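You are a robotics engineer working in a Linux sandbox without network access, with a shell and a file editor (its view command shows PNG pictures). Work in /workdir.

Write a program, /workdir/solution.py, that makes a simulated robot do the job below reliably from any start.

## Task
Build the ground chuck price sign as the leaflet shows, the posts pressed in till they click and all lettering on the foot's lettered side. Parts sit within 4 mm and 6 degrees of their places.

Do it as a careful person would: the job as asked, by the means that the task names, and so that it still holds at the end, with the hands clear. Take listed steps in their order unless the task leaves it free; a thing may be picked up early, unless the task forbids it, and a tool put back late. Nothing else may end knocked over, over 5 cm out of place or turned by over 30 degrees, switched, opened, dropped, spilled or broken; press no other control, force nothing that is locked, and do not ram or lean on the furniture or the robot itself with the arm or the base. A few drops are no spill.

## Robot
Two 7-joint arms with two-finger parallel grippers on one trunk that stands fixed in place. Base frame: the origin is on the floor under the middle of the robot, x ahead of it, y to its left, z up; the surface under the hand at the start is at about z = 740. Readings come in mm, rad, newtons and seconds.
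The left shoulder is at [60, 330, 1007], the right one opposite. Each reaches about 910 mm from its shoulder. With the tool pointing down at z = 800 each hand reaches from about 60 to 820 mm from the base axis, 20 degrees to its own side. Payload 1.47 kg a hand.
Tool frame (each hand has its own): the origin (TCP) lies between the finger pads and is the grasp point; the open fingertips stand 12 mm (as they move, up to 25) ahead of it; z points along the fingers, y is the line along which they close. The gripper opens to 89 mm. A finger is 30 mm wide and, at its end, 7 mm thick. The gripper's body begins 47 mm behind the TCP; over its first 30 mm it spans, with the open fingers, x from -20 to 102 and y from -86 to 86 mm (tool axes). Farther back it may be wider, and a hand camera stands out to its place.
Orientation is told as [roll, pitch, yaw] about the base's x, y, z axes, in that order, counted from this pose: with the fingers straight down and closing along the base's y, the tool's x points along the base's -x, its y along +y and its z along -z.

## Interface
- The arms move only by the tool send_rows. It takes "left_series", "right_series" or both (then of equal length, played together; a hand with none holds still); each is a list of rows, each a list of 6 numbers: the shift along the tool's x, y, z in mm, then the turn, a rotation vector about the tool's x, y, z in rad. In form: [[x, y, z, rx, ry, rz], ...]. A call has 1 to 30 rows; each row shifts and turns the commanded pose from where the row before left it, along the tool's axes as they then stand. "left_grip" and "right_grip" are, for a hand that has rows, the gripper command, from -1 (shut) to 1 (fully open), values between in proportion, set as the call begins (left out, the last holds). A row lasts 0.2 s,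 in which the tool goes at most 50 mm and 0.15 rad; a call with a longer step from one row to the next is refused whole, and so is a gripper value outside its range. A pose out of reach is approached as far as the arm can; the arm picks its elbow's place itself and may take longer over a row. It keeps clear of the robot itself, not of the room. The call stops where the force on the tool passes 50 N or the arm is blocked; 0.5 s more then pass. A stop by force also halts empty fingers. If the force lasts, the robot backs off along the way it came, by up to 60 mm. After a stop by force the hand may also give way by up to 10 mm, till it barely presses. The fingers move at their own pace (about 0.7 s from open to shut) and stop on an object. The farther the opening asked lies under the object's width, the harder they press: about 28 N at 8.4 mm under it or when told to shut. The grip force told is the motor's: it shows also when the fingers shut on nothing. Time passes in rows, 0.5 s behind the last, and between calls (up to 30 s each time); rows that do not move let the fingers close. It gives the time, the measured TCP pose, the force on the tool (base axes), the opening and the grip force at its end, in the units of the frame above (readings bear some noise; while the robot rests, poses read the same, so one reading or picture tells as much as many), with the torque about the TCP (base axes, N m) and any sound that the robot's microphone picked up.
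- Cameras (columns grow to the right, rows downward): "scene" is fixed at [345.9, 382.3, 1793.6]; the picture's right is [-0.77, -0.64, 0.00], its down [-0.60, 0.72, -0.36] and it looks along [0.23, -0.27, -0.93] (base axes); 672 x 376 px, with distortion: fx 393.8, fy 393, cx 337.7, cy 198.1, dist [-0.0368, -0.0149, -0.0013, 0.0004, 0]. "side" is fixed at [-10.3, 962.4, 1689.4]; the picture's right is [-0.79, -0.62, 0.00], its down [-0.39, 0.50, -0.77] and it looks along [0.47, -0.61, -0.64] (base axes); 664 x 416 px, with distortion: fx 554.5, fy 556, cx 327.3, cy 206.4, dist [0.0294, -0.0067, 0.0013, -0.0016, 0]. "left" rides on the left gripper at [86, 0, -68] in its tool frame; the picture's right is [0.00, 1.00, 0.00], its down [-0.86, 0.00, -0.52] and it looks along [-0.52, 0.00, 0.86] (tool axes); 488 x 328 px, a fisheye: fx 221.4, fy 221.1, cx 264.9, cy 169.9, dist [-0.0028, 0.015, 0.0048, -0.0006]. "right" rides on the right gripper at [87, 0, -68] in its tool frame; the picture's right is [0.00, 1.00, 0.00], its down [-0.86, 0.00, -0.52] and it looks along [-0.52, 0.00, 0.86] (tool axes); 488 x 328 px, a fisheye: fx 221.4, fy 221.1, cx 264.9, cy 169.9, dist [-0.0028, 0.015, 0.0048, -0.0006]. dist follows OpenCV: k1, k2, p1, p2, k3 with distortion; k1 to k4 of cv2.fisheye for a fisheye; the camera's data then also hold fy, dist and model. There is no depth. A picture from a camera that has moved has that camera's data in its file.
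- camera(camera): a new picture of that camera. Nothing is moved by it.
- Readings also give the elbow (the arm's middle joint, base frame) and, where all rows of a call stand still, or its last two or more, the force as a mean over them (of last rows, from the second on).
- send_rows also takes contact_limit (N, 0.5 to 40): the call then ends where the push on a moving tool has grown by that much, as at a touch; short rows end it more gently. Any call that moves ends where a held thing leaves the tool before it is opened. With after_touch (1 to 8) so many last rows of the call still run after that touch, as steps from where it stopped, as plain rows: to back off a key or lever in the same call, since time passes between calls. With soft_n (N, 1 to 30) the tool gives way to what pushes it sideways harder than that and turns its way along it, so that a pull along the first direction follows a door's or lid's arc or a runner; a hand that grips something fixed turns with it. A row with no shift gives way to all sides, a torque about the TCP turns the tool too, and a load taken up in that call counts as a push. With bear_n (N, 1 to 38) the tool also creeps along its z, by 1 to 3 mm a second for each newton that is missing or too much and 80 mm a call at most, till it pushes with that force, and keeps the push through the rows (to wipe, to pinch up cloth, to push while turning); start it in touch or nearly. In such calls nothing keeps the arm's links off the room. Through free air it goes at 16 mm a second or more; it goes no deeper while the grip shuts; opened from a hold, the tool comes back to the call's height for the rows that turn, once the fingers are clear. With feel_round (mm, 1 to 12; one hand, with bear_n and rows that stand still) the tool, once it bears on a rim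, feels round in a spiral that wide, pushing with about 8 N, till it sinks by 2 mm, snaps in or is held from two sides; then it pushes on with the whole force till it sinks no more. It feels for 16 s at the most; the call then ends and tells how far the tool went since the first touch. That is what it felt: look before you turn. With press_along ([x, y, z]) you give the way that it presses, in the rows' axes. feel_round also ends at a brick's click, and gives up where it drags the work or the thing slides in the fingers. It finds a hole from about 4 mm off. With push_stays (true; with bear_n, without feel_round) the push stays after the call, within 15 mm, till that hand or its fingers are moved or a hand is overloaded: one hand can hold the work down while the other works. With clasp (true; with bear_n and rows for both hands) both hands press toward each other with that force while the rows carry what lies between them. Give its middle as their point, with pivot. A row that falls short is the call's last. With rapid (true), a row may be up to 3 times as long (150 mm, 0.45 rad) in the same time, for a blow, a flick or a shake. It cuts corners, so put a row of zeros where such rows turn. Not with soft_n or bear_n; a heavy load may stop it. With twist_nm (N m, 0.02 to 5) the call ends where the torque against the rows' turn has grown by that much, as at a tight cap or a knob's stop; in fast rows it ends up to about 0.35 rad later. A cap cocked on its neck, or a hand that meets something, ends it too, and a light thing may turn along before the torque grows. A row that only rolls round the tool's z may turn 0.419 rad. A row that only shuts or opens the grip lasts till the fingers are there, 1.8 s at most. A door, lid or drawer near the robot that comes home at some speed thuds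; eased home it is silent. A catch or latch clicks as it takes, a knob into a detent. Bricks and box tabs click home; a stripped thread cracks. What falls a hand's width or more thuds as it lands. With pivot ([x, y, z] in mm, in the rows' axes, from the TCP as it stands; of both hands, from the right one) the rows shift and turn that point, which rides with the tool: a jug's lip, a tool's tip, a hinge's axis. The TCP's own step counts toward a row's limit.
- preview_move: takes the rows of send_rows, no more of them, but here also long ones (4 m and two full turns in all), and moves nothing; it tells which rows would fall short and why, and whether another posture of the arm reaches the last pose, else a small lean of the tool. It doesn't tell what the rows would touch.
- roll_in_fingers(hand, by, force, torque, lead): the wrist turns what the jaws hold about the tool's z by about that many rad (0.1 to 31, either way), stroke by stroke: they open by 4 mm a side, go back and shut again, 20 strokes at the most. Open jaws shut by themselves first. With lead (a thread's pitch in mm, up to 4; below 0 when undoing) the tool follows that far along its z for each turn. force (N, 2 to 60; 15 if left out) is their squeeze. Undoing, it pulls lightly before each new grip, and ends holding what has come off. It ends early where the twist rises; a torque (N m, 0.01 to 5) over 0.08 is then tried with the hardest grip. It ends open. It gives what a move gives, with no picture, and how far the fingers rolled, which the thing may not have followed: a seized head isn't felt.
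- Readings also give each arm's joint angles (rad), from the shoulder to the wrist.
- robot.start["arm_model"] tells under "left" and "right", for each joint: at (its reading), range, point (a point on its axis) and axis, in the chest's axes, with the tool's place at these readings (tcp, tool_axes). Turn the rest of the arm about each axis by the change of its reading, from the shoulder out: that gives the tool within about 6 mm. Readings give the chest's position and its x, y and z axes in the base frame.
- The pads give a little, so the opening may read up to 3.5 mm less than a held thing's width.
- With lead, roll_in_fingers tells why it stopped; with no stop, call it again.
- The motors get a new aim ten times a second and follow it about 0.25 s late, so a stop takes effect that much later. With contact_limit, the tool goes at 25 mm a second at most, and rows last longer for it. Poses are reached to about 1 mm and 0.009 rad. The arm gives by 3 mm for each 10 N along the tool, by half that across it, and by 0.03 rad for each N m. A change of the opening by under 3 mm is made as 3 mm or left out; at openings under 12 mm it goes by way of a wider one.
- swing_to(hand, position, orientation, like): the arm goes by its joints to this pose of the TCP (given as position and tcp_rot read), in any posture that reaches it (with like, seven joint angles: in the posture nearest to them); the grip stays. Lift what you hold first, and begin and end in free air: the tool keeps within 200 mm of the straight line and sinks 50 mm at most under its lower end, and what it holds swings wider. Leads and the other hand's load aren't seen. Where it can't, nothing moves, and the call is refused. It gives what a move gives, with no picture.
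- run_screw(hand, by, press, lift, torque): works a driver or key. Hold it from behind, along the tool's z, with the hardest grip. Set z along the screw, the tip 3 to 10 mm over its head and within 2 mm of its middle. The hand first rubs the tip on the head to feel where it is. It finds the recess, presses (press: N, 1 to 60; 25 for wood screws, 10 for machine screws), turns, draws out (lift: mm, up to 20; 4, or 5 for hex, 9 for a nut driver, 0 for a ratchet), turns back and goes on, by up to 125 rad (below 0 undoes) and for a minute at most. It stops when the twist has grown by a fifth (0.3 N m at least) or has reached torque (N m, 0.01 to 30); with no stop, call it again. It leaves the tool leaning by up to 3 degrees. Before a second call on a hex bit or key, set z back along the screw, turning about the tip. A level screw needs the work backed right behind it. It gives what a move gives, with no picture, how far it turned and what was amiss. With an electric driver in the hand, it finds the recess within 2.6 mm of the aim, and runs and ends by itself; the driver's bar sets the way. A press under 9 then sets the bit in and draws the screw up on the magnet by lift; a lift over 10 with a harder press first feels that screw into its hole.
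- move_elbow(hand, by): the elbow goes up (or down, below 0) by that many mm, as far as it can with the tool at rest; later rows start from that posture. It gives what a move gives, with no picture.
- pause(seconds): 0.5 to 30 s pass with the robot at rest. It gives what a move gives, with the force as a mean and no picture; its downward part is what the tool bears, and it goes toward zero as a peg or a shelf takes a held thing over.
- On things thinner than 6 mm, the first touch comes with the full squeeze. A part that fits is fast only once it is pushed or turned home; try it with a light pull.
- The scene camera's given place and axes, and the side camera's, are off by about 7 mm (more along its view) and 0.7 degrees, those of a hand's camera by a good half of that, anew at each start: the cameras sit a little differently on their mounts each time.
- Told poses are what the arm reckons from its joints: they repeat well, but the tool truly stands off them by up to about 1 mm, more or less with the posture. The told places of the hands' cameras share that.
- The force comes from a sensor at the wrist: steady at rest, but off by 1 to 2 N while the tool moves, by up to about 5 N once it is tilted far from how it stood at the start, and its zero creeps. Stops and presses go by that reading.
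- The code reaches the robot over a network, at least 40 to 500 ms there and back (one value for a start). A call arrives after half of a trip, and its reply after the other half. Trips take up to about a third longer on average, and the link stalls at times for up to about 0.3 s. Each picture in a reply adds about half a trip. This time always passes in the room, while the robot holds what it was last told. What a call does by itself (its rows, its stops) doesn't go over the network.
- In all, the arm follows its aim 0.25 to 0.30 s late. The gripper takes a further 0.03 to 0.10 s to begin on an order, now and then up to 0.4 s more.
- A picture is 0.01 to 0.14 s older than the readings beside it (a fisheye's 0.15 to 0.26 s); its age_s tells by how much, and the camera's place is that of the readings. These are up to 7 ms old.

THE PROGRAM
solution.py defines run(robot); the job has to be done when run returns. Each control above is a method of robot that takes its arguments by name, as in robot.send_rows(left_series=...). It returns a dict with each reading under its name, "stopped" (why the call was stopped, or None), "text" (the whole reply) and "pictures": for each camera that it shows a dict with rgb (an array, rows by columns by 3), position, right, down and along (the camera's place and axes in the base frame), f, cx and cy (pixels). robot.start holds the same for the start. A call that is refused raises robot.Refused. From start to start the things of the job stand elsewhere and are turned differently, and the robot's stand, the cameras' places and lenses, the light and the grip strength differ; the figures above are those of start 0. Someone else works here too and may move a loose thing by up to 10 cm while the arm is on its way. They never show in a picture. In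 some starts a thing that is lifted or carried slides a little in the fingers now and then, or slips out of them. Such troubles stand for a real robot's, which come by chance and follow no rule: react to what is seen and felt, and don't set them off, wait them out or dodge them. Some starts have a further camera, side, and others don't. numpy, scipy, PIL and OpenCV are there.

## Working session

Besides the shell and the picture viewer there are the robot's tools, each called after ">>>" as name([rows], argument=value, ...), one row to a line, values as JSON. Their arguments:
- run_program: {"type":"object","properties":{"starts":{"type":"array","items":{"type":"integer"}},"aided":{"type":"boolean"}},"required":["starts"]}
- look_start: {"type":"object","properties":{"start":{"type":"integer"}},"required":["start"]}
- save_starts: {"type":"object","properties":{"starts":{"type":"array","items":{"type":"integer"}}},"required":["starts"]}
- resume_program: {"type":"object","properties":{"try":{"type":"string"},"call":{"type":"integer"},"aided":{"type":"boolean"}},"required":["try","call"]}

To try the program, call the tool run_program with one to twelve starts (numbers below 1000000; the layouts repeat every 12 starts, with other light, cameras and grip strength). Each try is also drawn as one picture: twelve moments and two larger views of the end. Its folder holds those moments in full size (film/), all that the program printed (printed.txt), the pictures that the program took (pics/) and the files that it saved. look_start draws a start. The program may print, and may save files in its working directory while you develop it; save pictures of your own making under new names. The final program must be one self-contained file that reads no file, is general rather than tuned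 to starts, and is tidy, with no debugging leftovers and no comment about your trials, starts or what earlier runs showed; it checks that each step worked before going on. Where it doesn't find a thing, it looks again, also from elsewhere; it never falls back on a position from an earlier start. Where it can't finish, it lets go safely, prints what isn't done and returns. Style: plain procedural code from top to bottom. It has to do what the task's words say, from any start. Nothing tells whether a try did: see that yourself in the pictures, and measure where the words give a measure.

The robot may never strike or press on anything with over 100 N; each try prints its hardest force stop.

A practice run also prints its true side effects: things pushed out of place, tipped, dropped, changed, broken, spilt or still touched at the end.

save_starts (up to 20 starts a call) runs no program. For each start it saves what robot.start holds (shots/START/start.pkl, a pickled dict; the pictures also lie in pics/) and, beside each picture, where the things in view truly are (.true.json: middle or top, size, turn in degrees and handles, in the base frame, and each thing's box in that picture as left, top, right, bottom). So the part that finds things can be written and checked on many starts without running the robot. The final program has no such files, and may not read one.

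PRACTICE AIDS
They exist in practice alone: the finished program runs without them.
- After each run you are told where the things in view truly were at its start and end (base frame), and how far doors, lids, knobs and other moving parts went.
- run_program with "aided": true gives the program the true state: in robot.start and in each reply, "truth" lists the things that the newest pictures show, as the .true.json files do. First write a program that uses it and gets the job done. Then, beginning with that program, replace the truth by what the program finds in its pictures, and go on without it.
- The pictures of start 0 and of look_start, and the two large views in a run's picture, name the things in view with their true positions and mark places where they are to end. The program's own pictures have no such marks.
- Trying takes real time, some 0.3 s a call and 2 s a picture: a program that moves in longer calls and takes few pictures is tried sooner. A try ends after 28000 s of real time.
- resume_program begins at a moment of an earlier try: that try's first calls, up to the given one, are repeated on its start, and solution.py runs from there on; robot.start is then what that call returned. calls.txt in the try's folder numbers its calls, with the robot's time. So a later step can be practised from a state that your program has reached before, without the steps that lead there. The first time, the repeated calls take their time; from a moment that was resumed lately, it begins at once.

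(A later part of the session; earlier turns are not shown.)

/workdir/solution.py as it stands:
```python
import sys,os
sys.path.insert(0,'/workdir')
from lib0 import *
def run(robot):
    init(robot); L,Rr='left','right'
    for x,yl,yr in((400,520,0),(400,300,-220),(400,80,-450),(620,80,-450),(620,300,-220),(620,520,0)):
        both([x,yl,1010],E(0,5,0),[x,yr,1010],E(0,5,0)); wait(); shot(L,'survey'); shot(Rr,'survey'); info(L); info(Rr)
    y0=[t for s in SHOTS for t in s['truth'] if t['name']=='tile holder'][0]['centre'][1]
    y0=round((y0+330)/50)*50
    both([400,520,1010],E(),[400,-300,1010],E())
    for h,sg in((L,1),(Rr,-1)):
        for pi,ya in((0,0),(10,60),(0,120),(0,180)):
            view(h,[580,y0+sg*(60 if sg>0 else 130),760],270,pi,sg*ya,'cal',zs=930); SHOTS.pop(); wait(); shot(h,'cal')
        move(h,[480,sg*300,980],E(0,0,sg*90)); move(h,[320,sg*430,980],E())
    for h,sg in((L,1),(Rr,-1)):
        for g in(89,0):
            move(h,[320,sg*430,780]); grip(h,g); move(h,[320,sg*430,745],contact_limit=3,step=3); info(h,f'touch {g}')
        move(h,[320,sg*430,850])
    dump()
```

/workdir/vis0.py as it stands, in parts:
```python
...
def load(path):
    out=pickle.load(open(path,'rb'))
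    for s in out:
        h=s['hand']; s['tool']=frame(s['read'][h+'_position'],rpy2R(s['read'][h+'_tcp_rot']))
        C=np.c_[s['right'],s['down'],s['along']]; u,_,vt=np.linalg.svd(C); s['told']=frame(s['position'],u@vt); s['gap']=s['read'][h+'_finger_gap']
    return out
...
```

View /workdir/tmp/a.png

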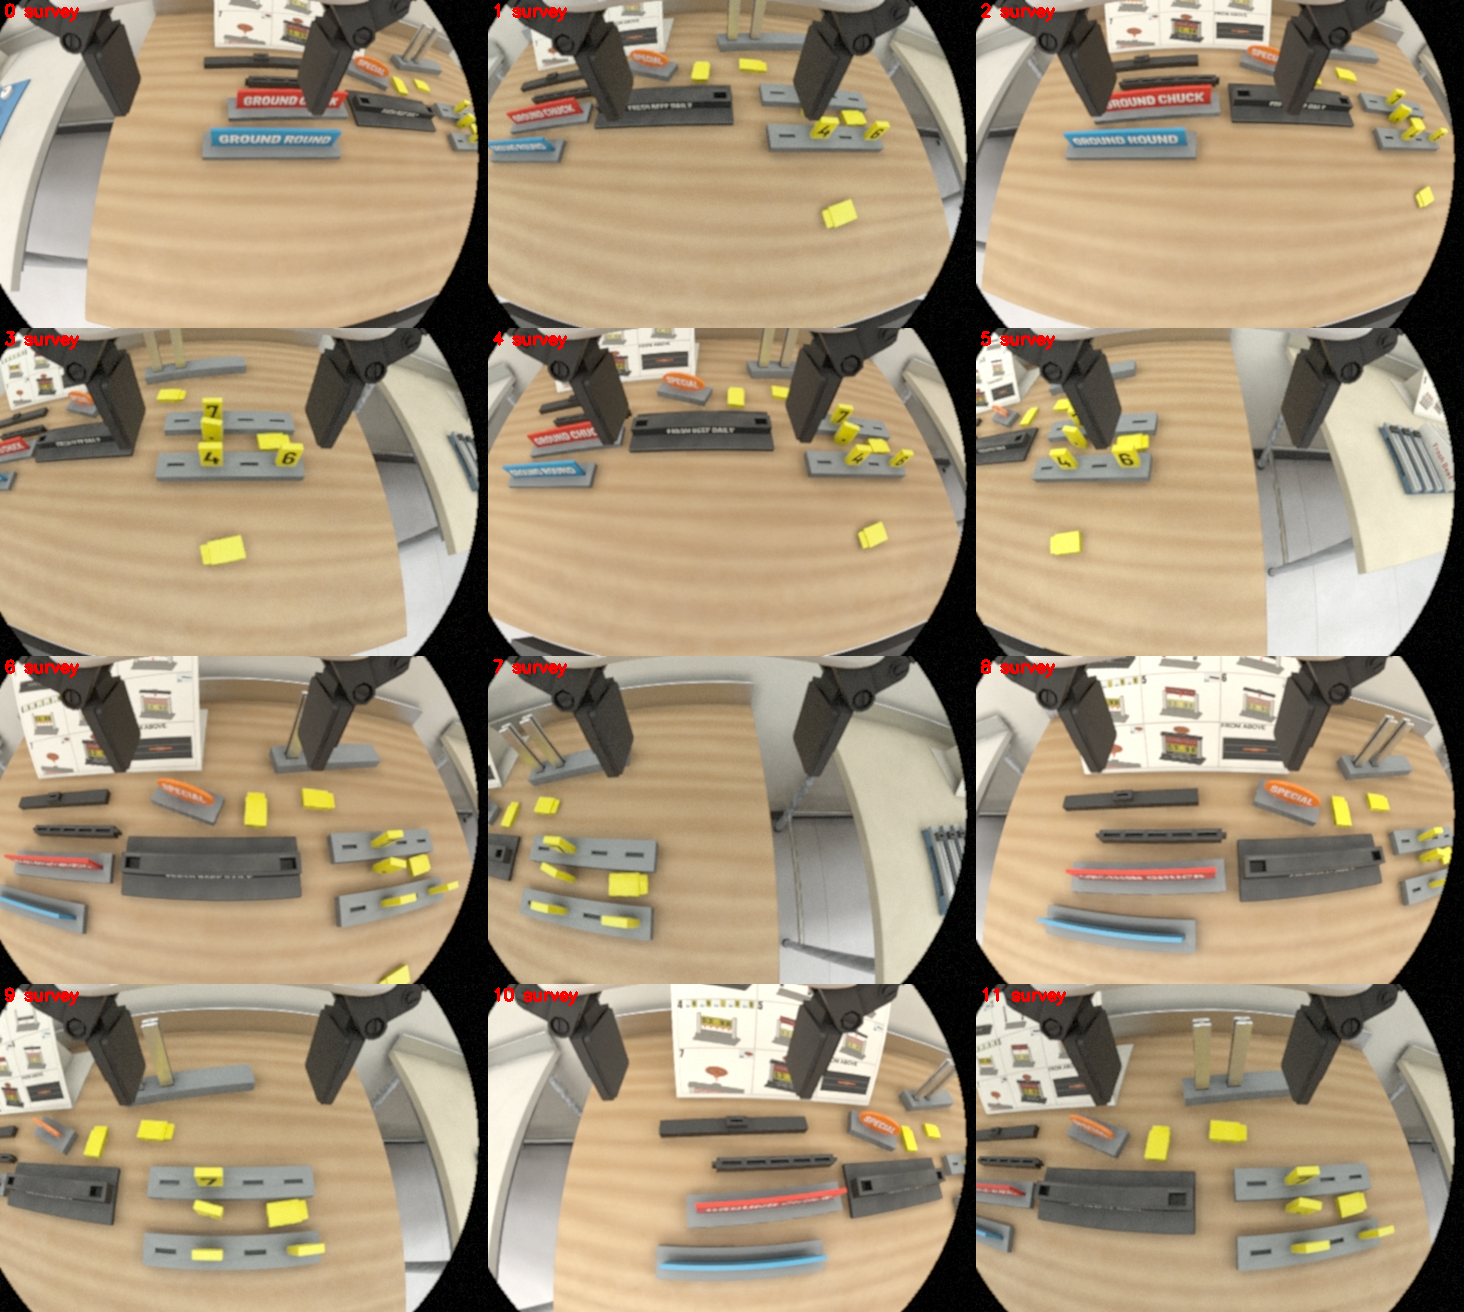

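```bash
cd /workdir && cat > tmp/lay.py <<'E'
import pickle,sys
for s in range(12,24):
    sh=pickle.load(open(f'runs/007_start{s}/shots.pkl','rb')); T={}
    for v in sh:
        for t in v['truth']: T[(t['name'],tuple(round(c/8) for c in t['centre']))]=t
    print('L',s%12,'; '.join(f"{k[0].replace('figure ','').replace(' tile','').replace('grooved ','').replace('ground chuck ','').replace('price ','').replace('offer ','').replace('cross ','').replace('tile holder','H')} {t['centre'][0]:.0f},{t['centre'][1]:.0f} y{t['yaw']:.0f}"+(f" t{t['tilt']}" if t['tilt'] else '') for k,t in sorted(T.items()) if not any(w in k[0] for w in('four','six','seven'))))
E
python tmp/lay.py
python - <<'E'
import pickle,cv2,numpy as np
ims=[]
for s in range(12,24):
    sh=pickle.load(open(f'/workdir/runs/007_start{s}/shots.pkl','rb'))
    im=sh[11]['rgb'][::-1,::-1,::-1].copy(); cv2.putText(im,str(s),(4,16),0,.6,(0,0,255),2); ims.append(im)
cv2.imwrite('/workdir/tmp/a.png',np.vstack([np.hstack(ims[i:i+3]) for i in range(0,12,3)]))
E
```

```text
L 0 bar 733,433 y-88; dollar 381,-215 y12 t90; eight 730,-96 y175 t90; nine 710,24 y-95 t90; three 586,-316 y-175 t90; flag holder 725,142 y-111; post 817,-51 y-82; post 825,-110 y-82; panel 594,387 y-87; ground round panel 508,430 y-90; flag 725,142 y-111; panel holder 508,430 y-90; panel holder 594,387 y-87; point 588,-197 y-106; rail 663,366 y91; sign foot 608,100 y-90; H 528,-230 y-90; H 633,-230 y-90
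L 1 bar 746,345 y-90; dollar 400,-152 y-87 t90; eight 886,-245 y137 t90; nine 403,-106 y119 t90; three 681,-311 y5 t90; flag holder 727,-96 y-73; post 738,-295 y-90; post 738,-235 y-90; panel 606,301 y-93; ground round panel 508,330 y-90; flag 727,-96 y-73; panel holder 508,330 y-90; panel holder 606,301 y-93; point 465,12 y100 t90; rail 688,382 y100; sign foot 608,0 y-90; H 528,-330 y-90; H 633,-330 y-90
L 2 bar 735,459 y-95; dollar 819,-206 y147 t90; eight 421,-7 y179 t90; nine 558,-439 y47 t90; three 625,-403 y59; flag holder 742,101 y-116; post 728,-196 y-94; post 732,-136 y-94; panel 599,466 y-83; ground round panel 508,430 y-90; flag 742,101 y-116; panel holder 508,430 y-90; panel holder 599,466 y-83; point 580,-252 y-167 t90; rail 676,472 y-90; sign foot 608,100 y-90; H 528,-230 y-90; H 633,-230 y-90
L 3 bar 754,362 y-91; dollar 423,-86 y120 t90; eight 631,-562 y102 t90; nine 457,52 y122 t90; three 383,-342 y-72 t90; flag holder 718,12 y-100; post 726,-179 y-75; post 741,-237 y-75; panel 607,333 y-83; ground round panel 508,330 y-90; flag 718,12 y-100; panel holder 508,330 y-90; panel holder 607,333 y-83; point 815,-1 y-48 t90; post holder 750,-271 y-75; rail 693,395 y101; sign foot 608,0 y-90; H 528,-330 y-90; H 633,-330 y-90
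L 4 bar 730,313 y-92; dollar 426,-289 y7 t90; eight 330,-70 y-44 t90; nine 849,-278 y-128 t90; three 588,-310 y51; flag holder 724,78 y-112; post 716,-312 y-94; post 720,-252 y-94; panel 583,282 y-87; ground round panel 508,330 y-90; flag 724,78 y-112; panel holder 508,330 y-90; panel holder 583,282 y-87; point 566,-520 y126 t90; rail 652,280 y-94; sign foot 608,0 y-90; H 528,-330 y-90; H 633,-330 y-90
L 5 bar 740,426 y-95; dollar 633,-61 y-95 t90; eight 413,-95 y-167 t90; nine 688,-413 y162 t90; three 404,-212 y6 t90; flag holder 724,174 y-87; post 842,-74 y-93; post 845,-14 y-93; panel 596,446 y-82; ground round panel 508,430 y-90; flag 724,174 y-87; panel holder 508,430 y-90; panel holder 596,446 y-82; point 461,53 y-63 t90; rail 681,385 y-87; sign foot 608,100 y-90; H 528,-230 y-90; H 633,-230 y-90
L 6 bar 739,444 y-85; dollar 386,-45 y-111 t90; eight 628,-337 y-76 t90; nine 523,133 y-9 t90; three 731,68 y-173 t90; flag holder 723,192 y-103; post 761,-113 y-92; post 763,-53 y-92; panel 592,535 y-94; ground round panel 508,530 y-90; flag 723,192 y-103; panel holder 508,530 y-90; panel holder 592,535 y-94; point 482,255 y-171 t90; rail 670,564 y82; sign foot 608,200 y-90; H 514,-165 y-80; H 633,-130 y-90
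L 7 bar 734,300 y-87; dollar 461,-58 y-129 t90; eight 702,-247 y3 t90; nine 716,-60 y-167 t90; three 374,-109 y27 t90; flag holder 722,59 y-96; post 826,-239 y-108; post 844,-182 y-108; panel 608,356 y-87; ground round panel 508,330 y-90; leaflet 879,169 y-93; flag 722,59 y-96; panel holder 508,330 y-90; panel holder 608,356 y-87; point 361,-344 y124 t90; rail 679,275 y-84; sign foot 608,0 y-90; H 528,-330 y-90; H 633,-330 y-90
L 8 bar 765,381 y97; dollar 449,-221 y-23 t90; eight 467,-319 y64 t72; nine 481,90 y146 t90; three 608,-460 y121 t90; flag holder 755,64 y-65; post 718,-217 y-96; post 724,-158 y-96; panel 592,390 y-97; ground round panel 508,380 y-90; flag 755,64 y-65; panel holder 508,380 y-90; panel holder 592,390 y-97; point 886,-160 y22 t90; post holder 714,-252 y-96; rail 671,350 y-85; sign foot 608,50 y-90; H 528,-280 y-90; H 633,-280 y-90
L 9 bar 747,417 y-83; dollar 714,-49 y-88 t90; eight 498,-36 y-63 t90; nine 420,-73 y172 t90; three 909,-189 y159 t90; flag holder 732,91 y-100; post 726,-276 y-84; post 733,-336 y-84; panel 614,330 y-94; ground round panel 508,330 y-90; flag 732,91 y-100; panel holder 508,330 y-90; panel holder 614,330 y-94; point 426,34 y96 t90; rail 682,355 y-90; sign foot 608,0 y-90; H 528,-330 y-90; H 633,-330 y-90
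L 10 bar 755,375 y92; dollar 515,-543 y-113 t90; eight 718,-146 y136 t90; nine 481,-127 y83 t90; three 339,-83 y33 t90; flag holder 760,37 y-109; post 707,-291 y-82; post 715,-350 y-82; panel 611,301 y-99; ground round panel 508,330 y-90; flag 760,37 y-109; panel holder 508,330 y-90; panel holder 611,301 y-99; point 858,-182 y175 t90; post holder 720,-385 y-82; rail 695,331 y-95; sign foot 608,0 y-90; H 528,-330 y-90; H 633,-330 y-90
L 11 bar 754,454 y-88; dollar 471,242 y-145 t90; eight 432,-199 y-42 t90; nine 579,-149 y166 t90; three 592,-22 y85 t90; flag holder 727,169 y-114; post 811,-76 y-98; post 819,-16 y-98; panel 593,464 y-91; ground round panel 508,480 y-90; flag 727,169 y-114; panel holder 508,480 y-90; panel holder 593,464 y-91; point 455,27 y74 t90; rail 676,470 y97; sign foot 608,150 y-90; H 528,-180 y-90; H 633,-180 y-90
```

View /workdir/tmp/a.png

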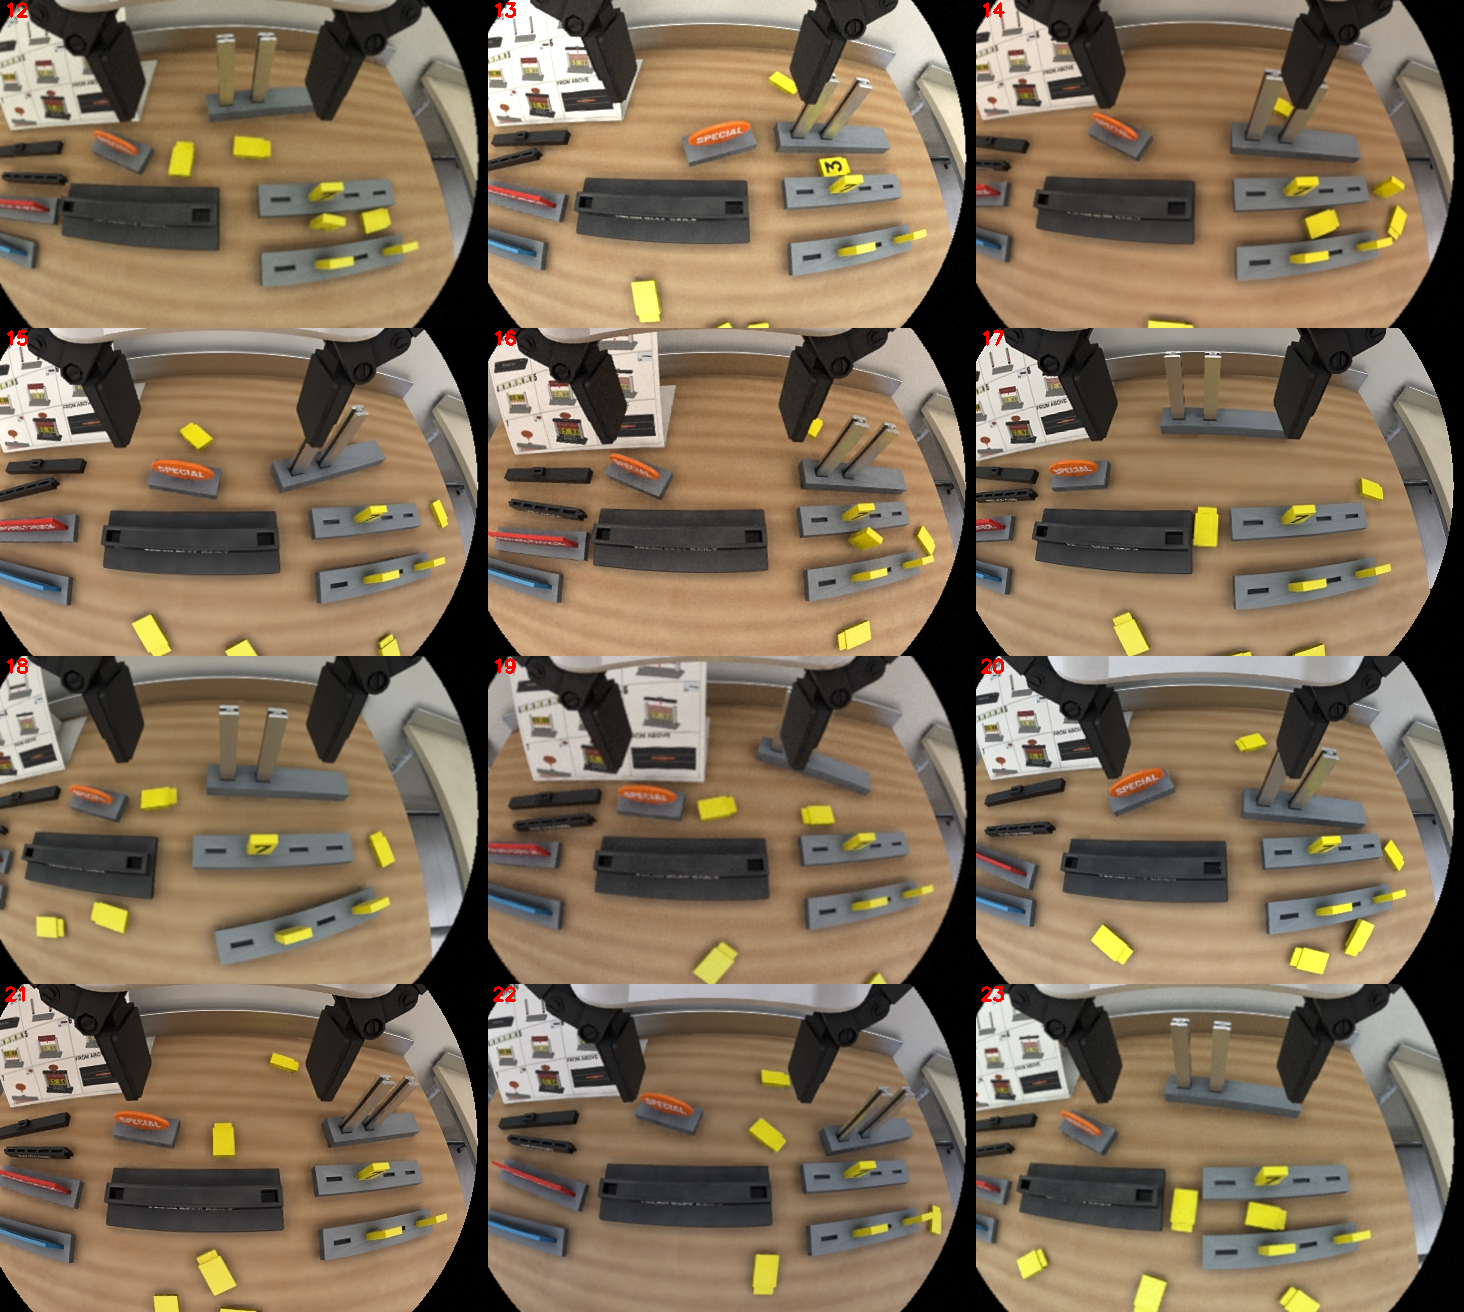

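```bash
cd /workdir
python - <<'E'
import pickle,numpy as np,cv2
st=pickle.load(open('shots/0/start.pkl','rb'))
print([k for k in st])
for h in('left','right'):
    m=st['arm_model'][h]; print(h,{k:v for k,v in m.items() if k!='joints'})
    for j in m['joints']: print('  ',j)
T={}
for s in range(12,24):
    for v in pickle.load(open(f'runs/007_start{s}/shots.pkl','rb')):
        for t in v['truth']:
            if t['name'] in('leaflet','flag holder','post holder','panel holder','sign foot') or 'tile' not in t['name'] and t['name'] not in('cross bar','grooved post','price rail','offer flag') and 'panel' not in t['name']: T[t['name'],s if t['name']=='leaflet' else 0]=t
for k in T: print(k,{a:b for a,b in T[k].items() if a not in('name','box')})
sh=pickle.load(open('runs/004_start0/shots.pkl','rb'))
ims=[]
for i in(0,3,5,7):
    im=sh[i]['rgb'][::-1,::-1,::-1][:190,70:380]; im=(255*(im/255.)**0.5).astype(np.uint8); im=cv2.resize(im,None,fx=2.4,fy=2.4,interpolation=cv2.INTER_CUBIC); cv2.putText(im,str(sh[i]['read']['right_finger_gap']),(4,440),0,.7,(0,0,255),2); ims.append(im)
cv2.imwrite('tmp/a.png',np.vstack([np.hstack(ims[:2]),np.hstack(ims[2:])]))
E
```

```text
['stopped', 'text', 'time_s', 'left_position', 'left_tcp_rot', 'left_contact_force', 'left_ft_torque', 'left_finger_gap', 'left_grip_force', 'left_joint angles', 'left_elbow', 'right_position', 'right_tcp_rot', 'right_contact_force', 'right_ft_torque', 'right_finger_gap', 'right_grip_force', 'right_joint angles', 'right_elbow', 'chest position', 'chest axes', 'pictures', 'arm_model']
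left {'at': [0.66829, -0.35011, -0.2693, 2.13995, -0.09407, 1.34094, -2.70543], 'range': [[-3.05433, 3.05433], [-2.02458, 2.05949], [-3.05433, 3.05433], [-0.05236, 3.15905], [-3.05433, 3.05433], [-1.65806, 3.10669], [-3.05433, 3.05433]], 'point': [[60.0, 330.0, 0.0], [60.0, 330.0, 0.0], [-18.9, 392.3, 275.2], [27.1, 373.8, 292.6], [348.4, 232.1, 289.8], [348.4, 232.1, 289.8], [417.3, 200.0, 192.8]], 'axis': [[0.0, 0.0, -1.0], [0.6196, 0.7849, 0.0], [0.2692, -0.2125, -0.9393], [0.4011, 0.9115, -0.0913], [-0.8827, 0.4112, 0.2276], [0.4223, 0.9065, 0.0001], [-0.0002, 0.0, 1.0]], 'slides': [False, False, False, False, False, False, False], 'tcp': [417.3, 200.0, 43.0], 'tool_axes': [[-1.0, -0.0002, -0.0002], [-0.0002, 1.0, 0.0], [0.0002, 0.0, -1.0]]}Traceback (most recent call last):
  File "<stdin>", line 6, in <module>
KeyError: 'joints'
```

View /workdir/tmp/a.png

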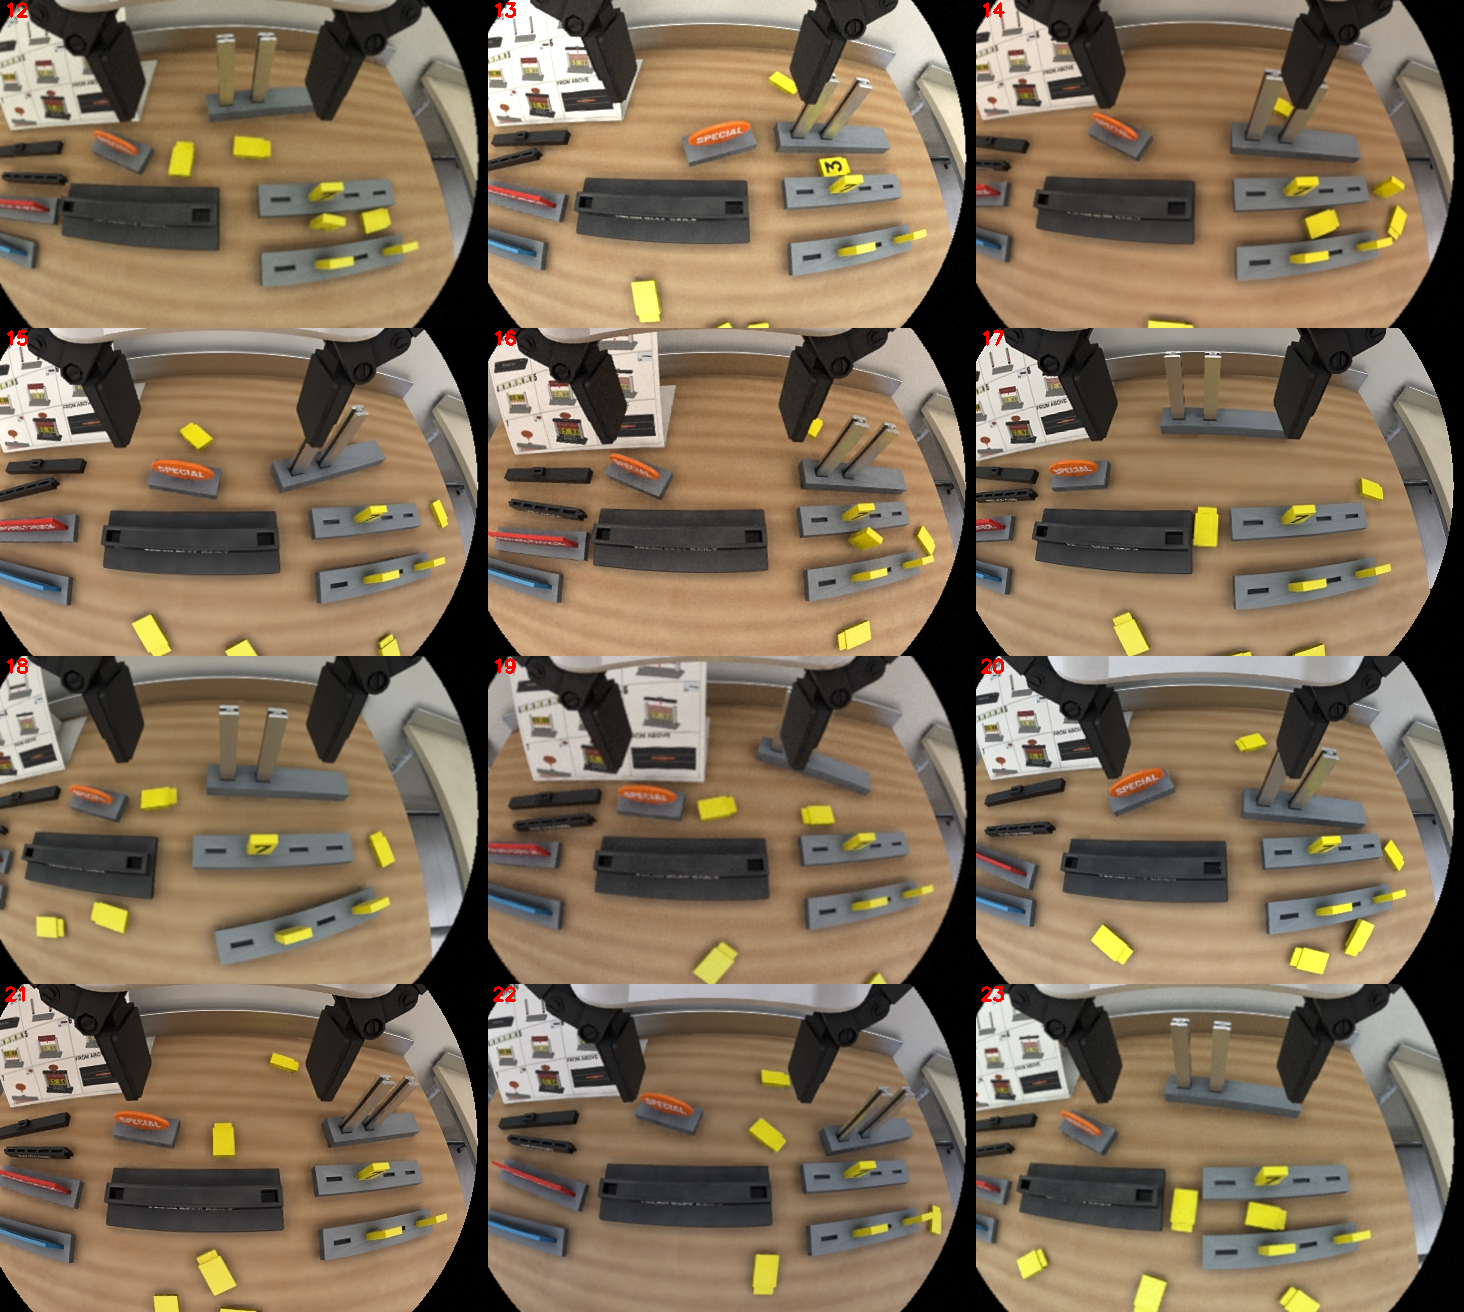

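```bash
cd /workdir && python - <<'E'
import pickle,numpy as np,cv2
st=pickle.load(open('shots/0/start.pkl','rb'))
print(st['arm_model']['right'])
T={}
for s in range(12,24):
    for v in pickle.load(open(f'runs/007_start{s}/shots.pkl','rb')):
        for t in v['truth']:
            if t['name'] in('leaflet','flag holder','post holder','panel holder','sign foot') or 'tile' not in t['name'] and t['name'] not in('cross bar','grooved post','price rail','offer flag') and 'panel' not in t['name']: T[t['name'],s if t['name']=='leaflet' else 0]=t
for k in T: print(k,{a:b for a,b in T[k].items() if a not in('name','box')})
sh=pickle.load(open('runs/004_start0/shots.pkl','rb'))
ims=[]
for i in(0,3,5,7):
    im=sh[i]['rgb'][::-1,::-1,::-1][:190,70:380]; im=(255*(im/255.)**0.5).astype(np.uint8); im=cv2.resize(im,None,fx=2,fy=2,interpolation=cv2.INTER_CUBIC); cv2.putText(im,str(sh[i]['read']['right_finger_gap']),(4,370),0,.7,(0,0,255),2); ims.append(im)
cv2.imwrite('tmp/b.png',np.vstack([np.hstack(ims[:2]),np.hstack(ims[2:])]))
import glob
for s in list(range(12))+[100,1001,50002,777777]:
    st=pickle.load(open(f'shots/{s}/start.pkl','rb')); print(s,st['chest position'],st['chest axes'][0],st['left_position'],st['right_position'],st['left_tcp_rot'],st['left_joint angles'][::2])
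E
```

```text
{'at': [1.45089, -0.36338, -0.89815, 2.14379, -0.29793, 1.24442, -2.4576], 'range': [[-3.05433, 3.05433], [-2.02458, 2.05949], [-3.05433, 3.05433], [-0.05236, 3.15905], [-3.05433, 3.05433], [-1.65806, 3.10669], [-3.05433, 3.05433]], 'point': [[60.0, -330.0, 0.0], [60.0, -330.0, 0.0], [47.6, -433.4, 273.9], [92.0, -407.9, 285.5], [376.2, -205.5, 245.9], [376.2, -205.5, 245.9], [435.1, -157.5, 148.8]], 'axis': [[0.0, 0.0, 1.0], [-0.9928, 0.1196, 0.0], [-0.0425, -0.3528, 0.9347], [-0.5312, 0.8004, 0.2779], [0.7341, 0.5986, -0.3207], [-0.632, 0.775, -0.0001], [0.0, -0.0001, -1.0]], 'slides': [False, False, False, False, False, False, False], 'tcp': [435.1, -157.5, -1.0], 'tool_axes': [[-1.0, -0.0002, 0.0], [-0.0002, 1.0, -0.0001], [0.0, -0.0001, -1.0]]}
('panel holder', 0) {'centre': [593.0, 464.0, 748.0], 'size': [250.0, 50.0, 16.0], 'yaw': -91.0, 'tilt': 0, 'foot_top_z': [740.0, 756.0]}
('sign foot', 0) {'centre': [608.0, 150.0, 758.0], 'size': [280.0, 100.0, 36.0], 'yaw': -90.0, 'tilt': 0, 'foot_top_z': [740.0, 776.0]}
('flag holder', 0) {'centre': [727.0, 169.0, 750.0], 'size': [120.0, 50.0, 20.0], 'yaw': -114.0, 'tilt': 0, 'foot_top_z': [740.0, 760.0]}
('post holder', 0) {'centre': [720.0, -385.0, 754.0], 'size': [260.0, 50.0, 28.0], 'yaw': -82.0, 'tilt': 0, 'foot_top_z': [740.0, 768.0]}
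('leaflet', 19) {'centre': [879.0, 169.0, 873.0], 'size': [420.0, 193.0, 265.0], 'yaw': -93.0, 'tilt': 0, 'foot_top_z': [740.0, 1005.0]}
0 [0.2, 0.0, 1007.2] [1.0, 0.0004, 0.0] [417.2, 200.4, 1050.2] [435.2, -157.3, 1006.0] [0.0, 0.0, 0.0] [0.668, -0.269, -0.094, -2.705]
1 [-0.1, 0.0, 1007.0] [1.0, 0.0, 0.0] [487.9, 217.6, 1003.4] [506.8, -214.7, 992.2] [0.0, -0.002, 0.002] [1.761, -1.257, -0.541, -2.447]
2 [-0.0, -0.0, 1006.9] [1.0, 0.0004, 0.0] [426.8, 179.3, 1081.3] [449.0, -196.7, 995.8] [0.0, 0.0, 0.0] [0.677, -0.244, -0.07, -2.688]
3 [-0.1, 0.1, 1007.1] [1.0, 0.0004, 0.0] [474.0, 289.6, 1004.2] [425.7, -181.3, 1033.4] [0.0, 0.0, 0.002] [1.339, -1.058, -0.428, -2.683]
4 [-0.0, -0.1, 1007.1] [1.0, 0.0004, 0.0] [417.8, 199.7, 1064.7] [338.0, -618.8, 1092.0] [0.0, 0.0, 0.002] [0.665, -0.262, -0.091, -2.707]
5 [-0.1, 0.0, 1006.9] [1.0, 0.0, 0.0] [414.1, 206.9, 1093.0] [380.3, -93.7, 1091.1] [-0.001, 0.0, 0.001] [1.496, -0.833, -0.436, -2.381]
6 [-0.1, 0.0, 1007.0] [1.0, 0.0, 0.0] [417.6, 406.3, 1095.9] [525.0, -19.7, 990.0] [0.0, 0.0, 0.0] [-1.093, 0.658, 0.304, 2.628]
7 [0.2, -0.0, 1007.0] [1.0, 0.0004, 0.0] [335.7, 620.9, 1021.4] [459.4, -657.9, 1076.0] [0.0, -0.002, 0.002] [-0.962, 0.134, 0.038, 2.299]
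8 [-0.0, 0.1, 1006.8] [1.0, 0.0004, 0.0] [425.1, 182.6, 1030.8] [439.0, -147.5, 1048.3] [0.0, 0.0, 0.002] [0.681, -0.26, -0.079, -2.686]
9 [0.1, -0.1, 1007.1] [1.0, 0.0004, 0.0] [428.8, 254.9, 1057.8] [432.2, -164.6, 1007.6] [0.001, -0.002, -0.002] [1.178, -0.761, -0.361, -2.604]
10 [0.1, 0.1, 1006.9] [1.0, 0.0004, 0.0] [346.2, 610.0, 1020.5] [446.5, -672.2, 1036.0] [0.0, 0.0, 0.0] [-0.932, 0.141, 0.038, 2.334]
11 [0.1, 0.2, 1007.1] [1.0, 0.0004, 0.0] [429.0, 326.2, 1058.8] [390.0, -36.8, 1048.0] [0.0, 0.0, 0.0] [0.806, -0.63, -0.281, -2.862]
100 [0.1, 0.1, 1007.1] [1.0, 0.0004, 0.0] [447.2, 118.3, 1057.8] [400.2, -232.8, 1066.2] [0.0, 0.0, 0.0] [0.923, -0.391, -0.054, -2.595]
1001 [0.2, -0.0, 1006.9] [1.0, 0.0, 0.0] [385.1, 256.4, 1060.0] [381.4, -88.1, 1085.7] [0.002, -0.002, 0.002] [1.415, -0.787, -0.56, -2.334]
50002 [0.1, -0.0, 1006.8] [1.0, 0.0004, 0.0] [568.4, 320.9, 1020.3] [439.7, -143.9, 992.9] [0.0, 0.0, 0.002] [1.963, -1.436, -0.812, -2.559]
777777 [-0.2, -0.1, 1006.9] [1.0, 0.0004, 0.0] [402.6, 228.7, 1094.7] [429.5, -172.5, 1003.5] [0.0, 0.0, 0.002] [0.63, -0.265, -0.108, -2.744]
```

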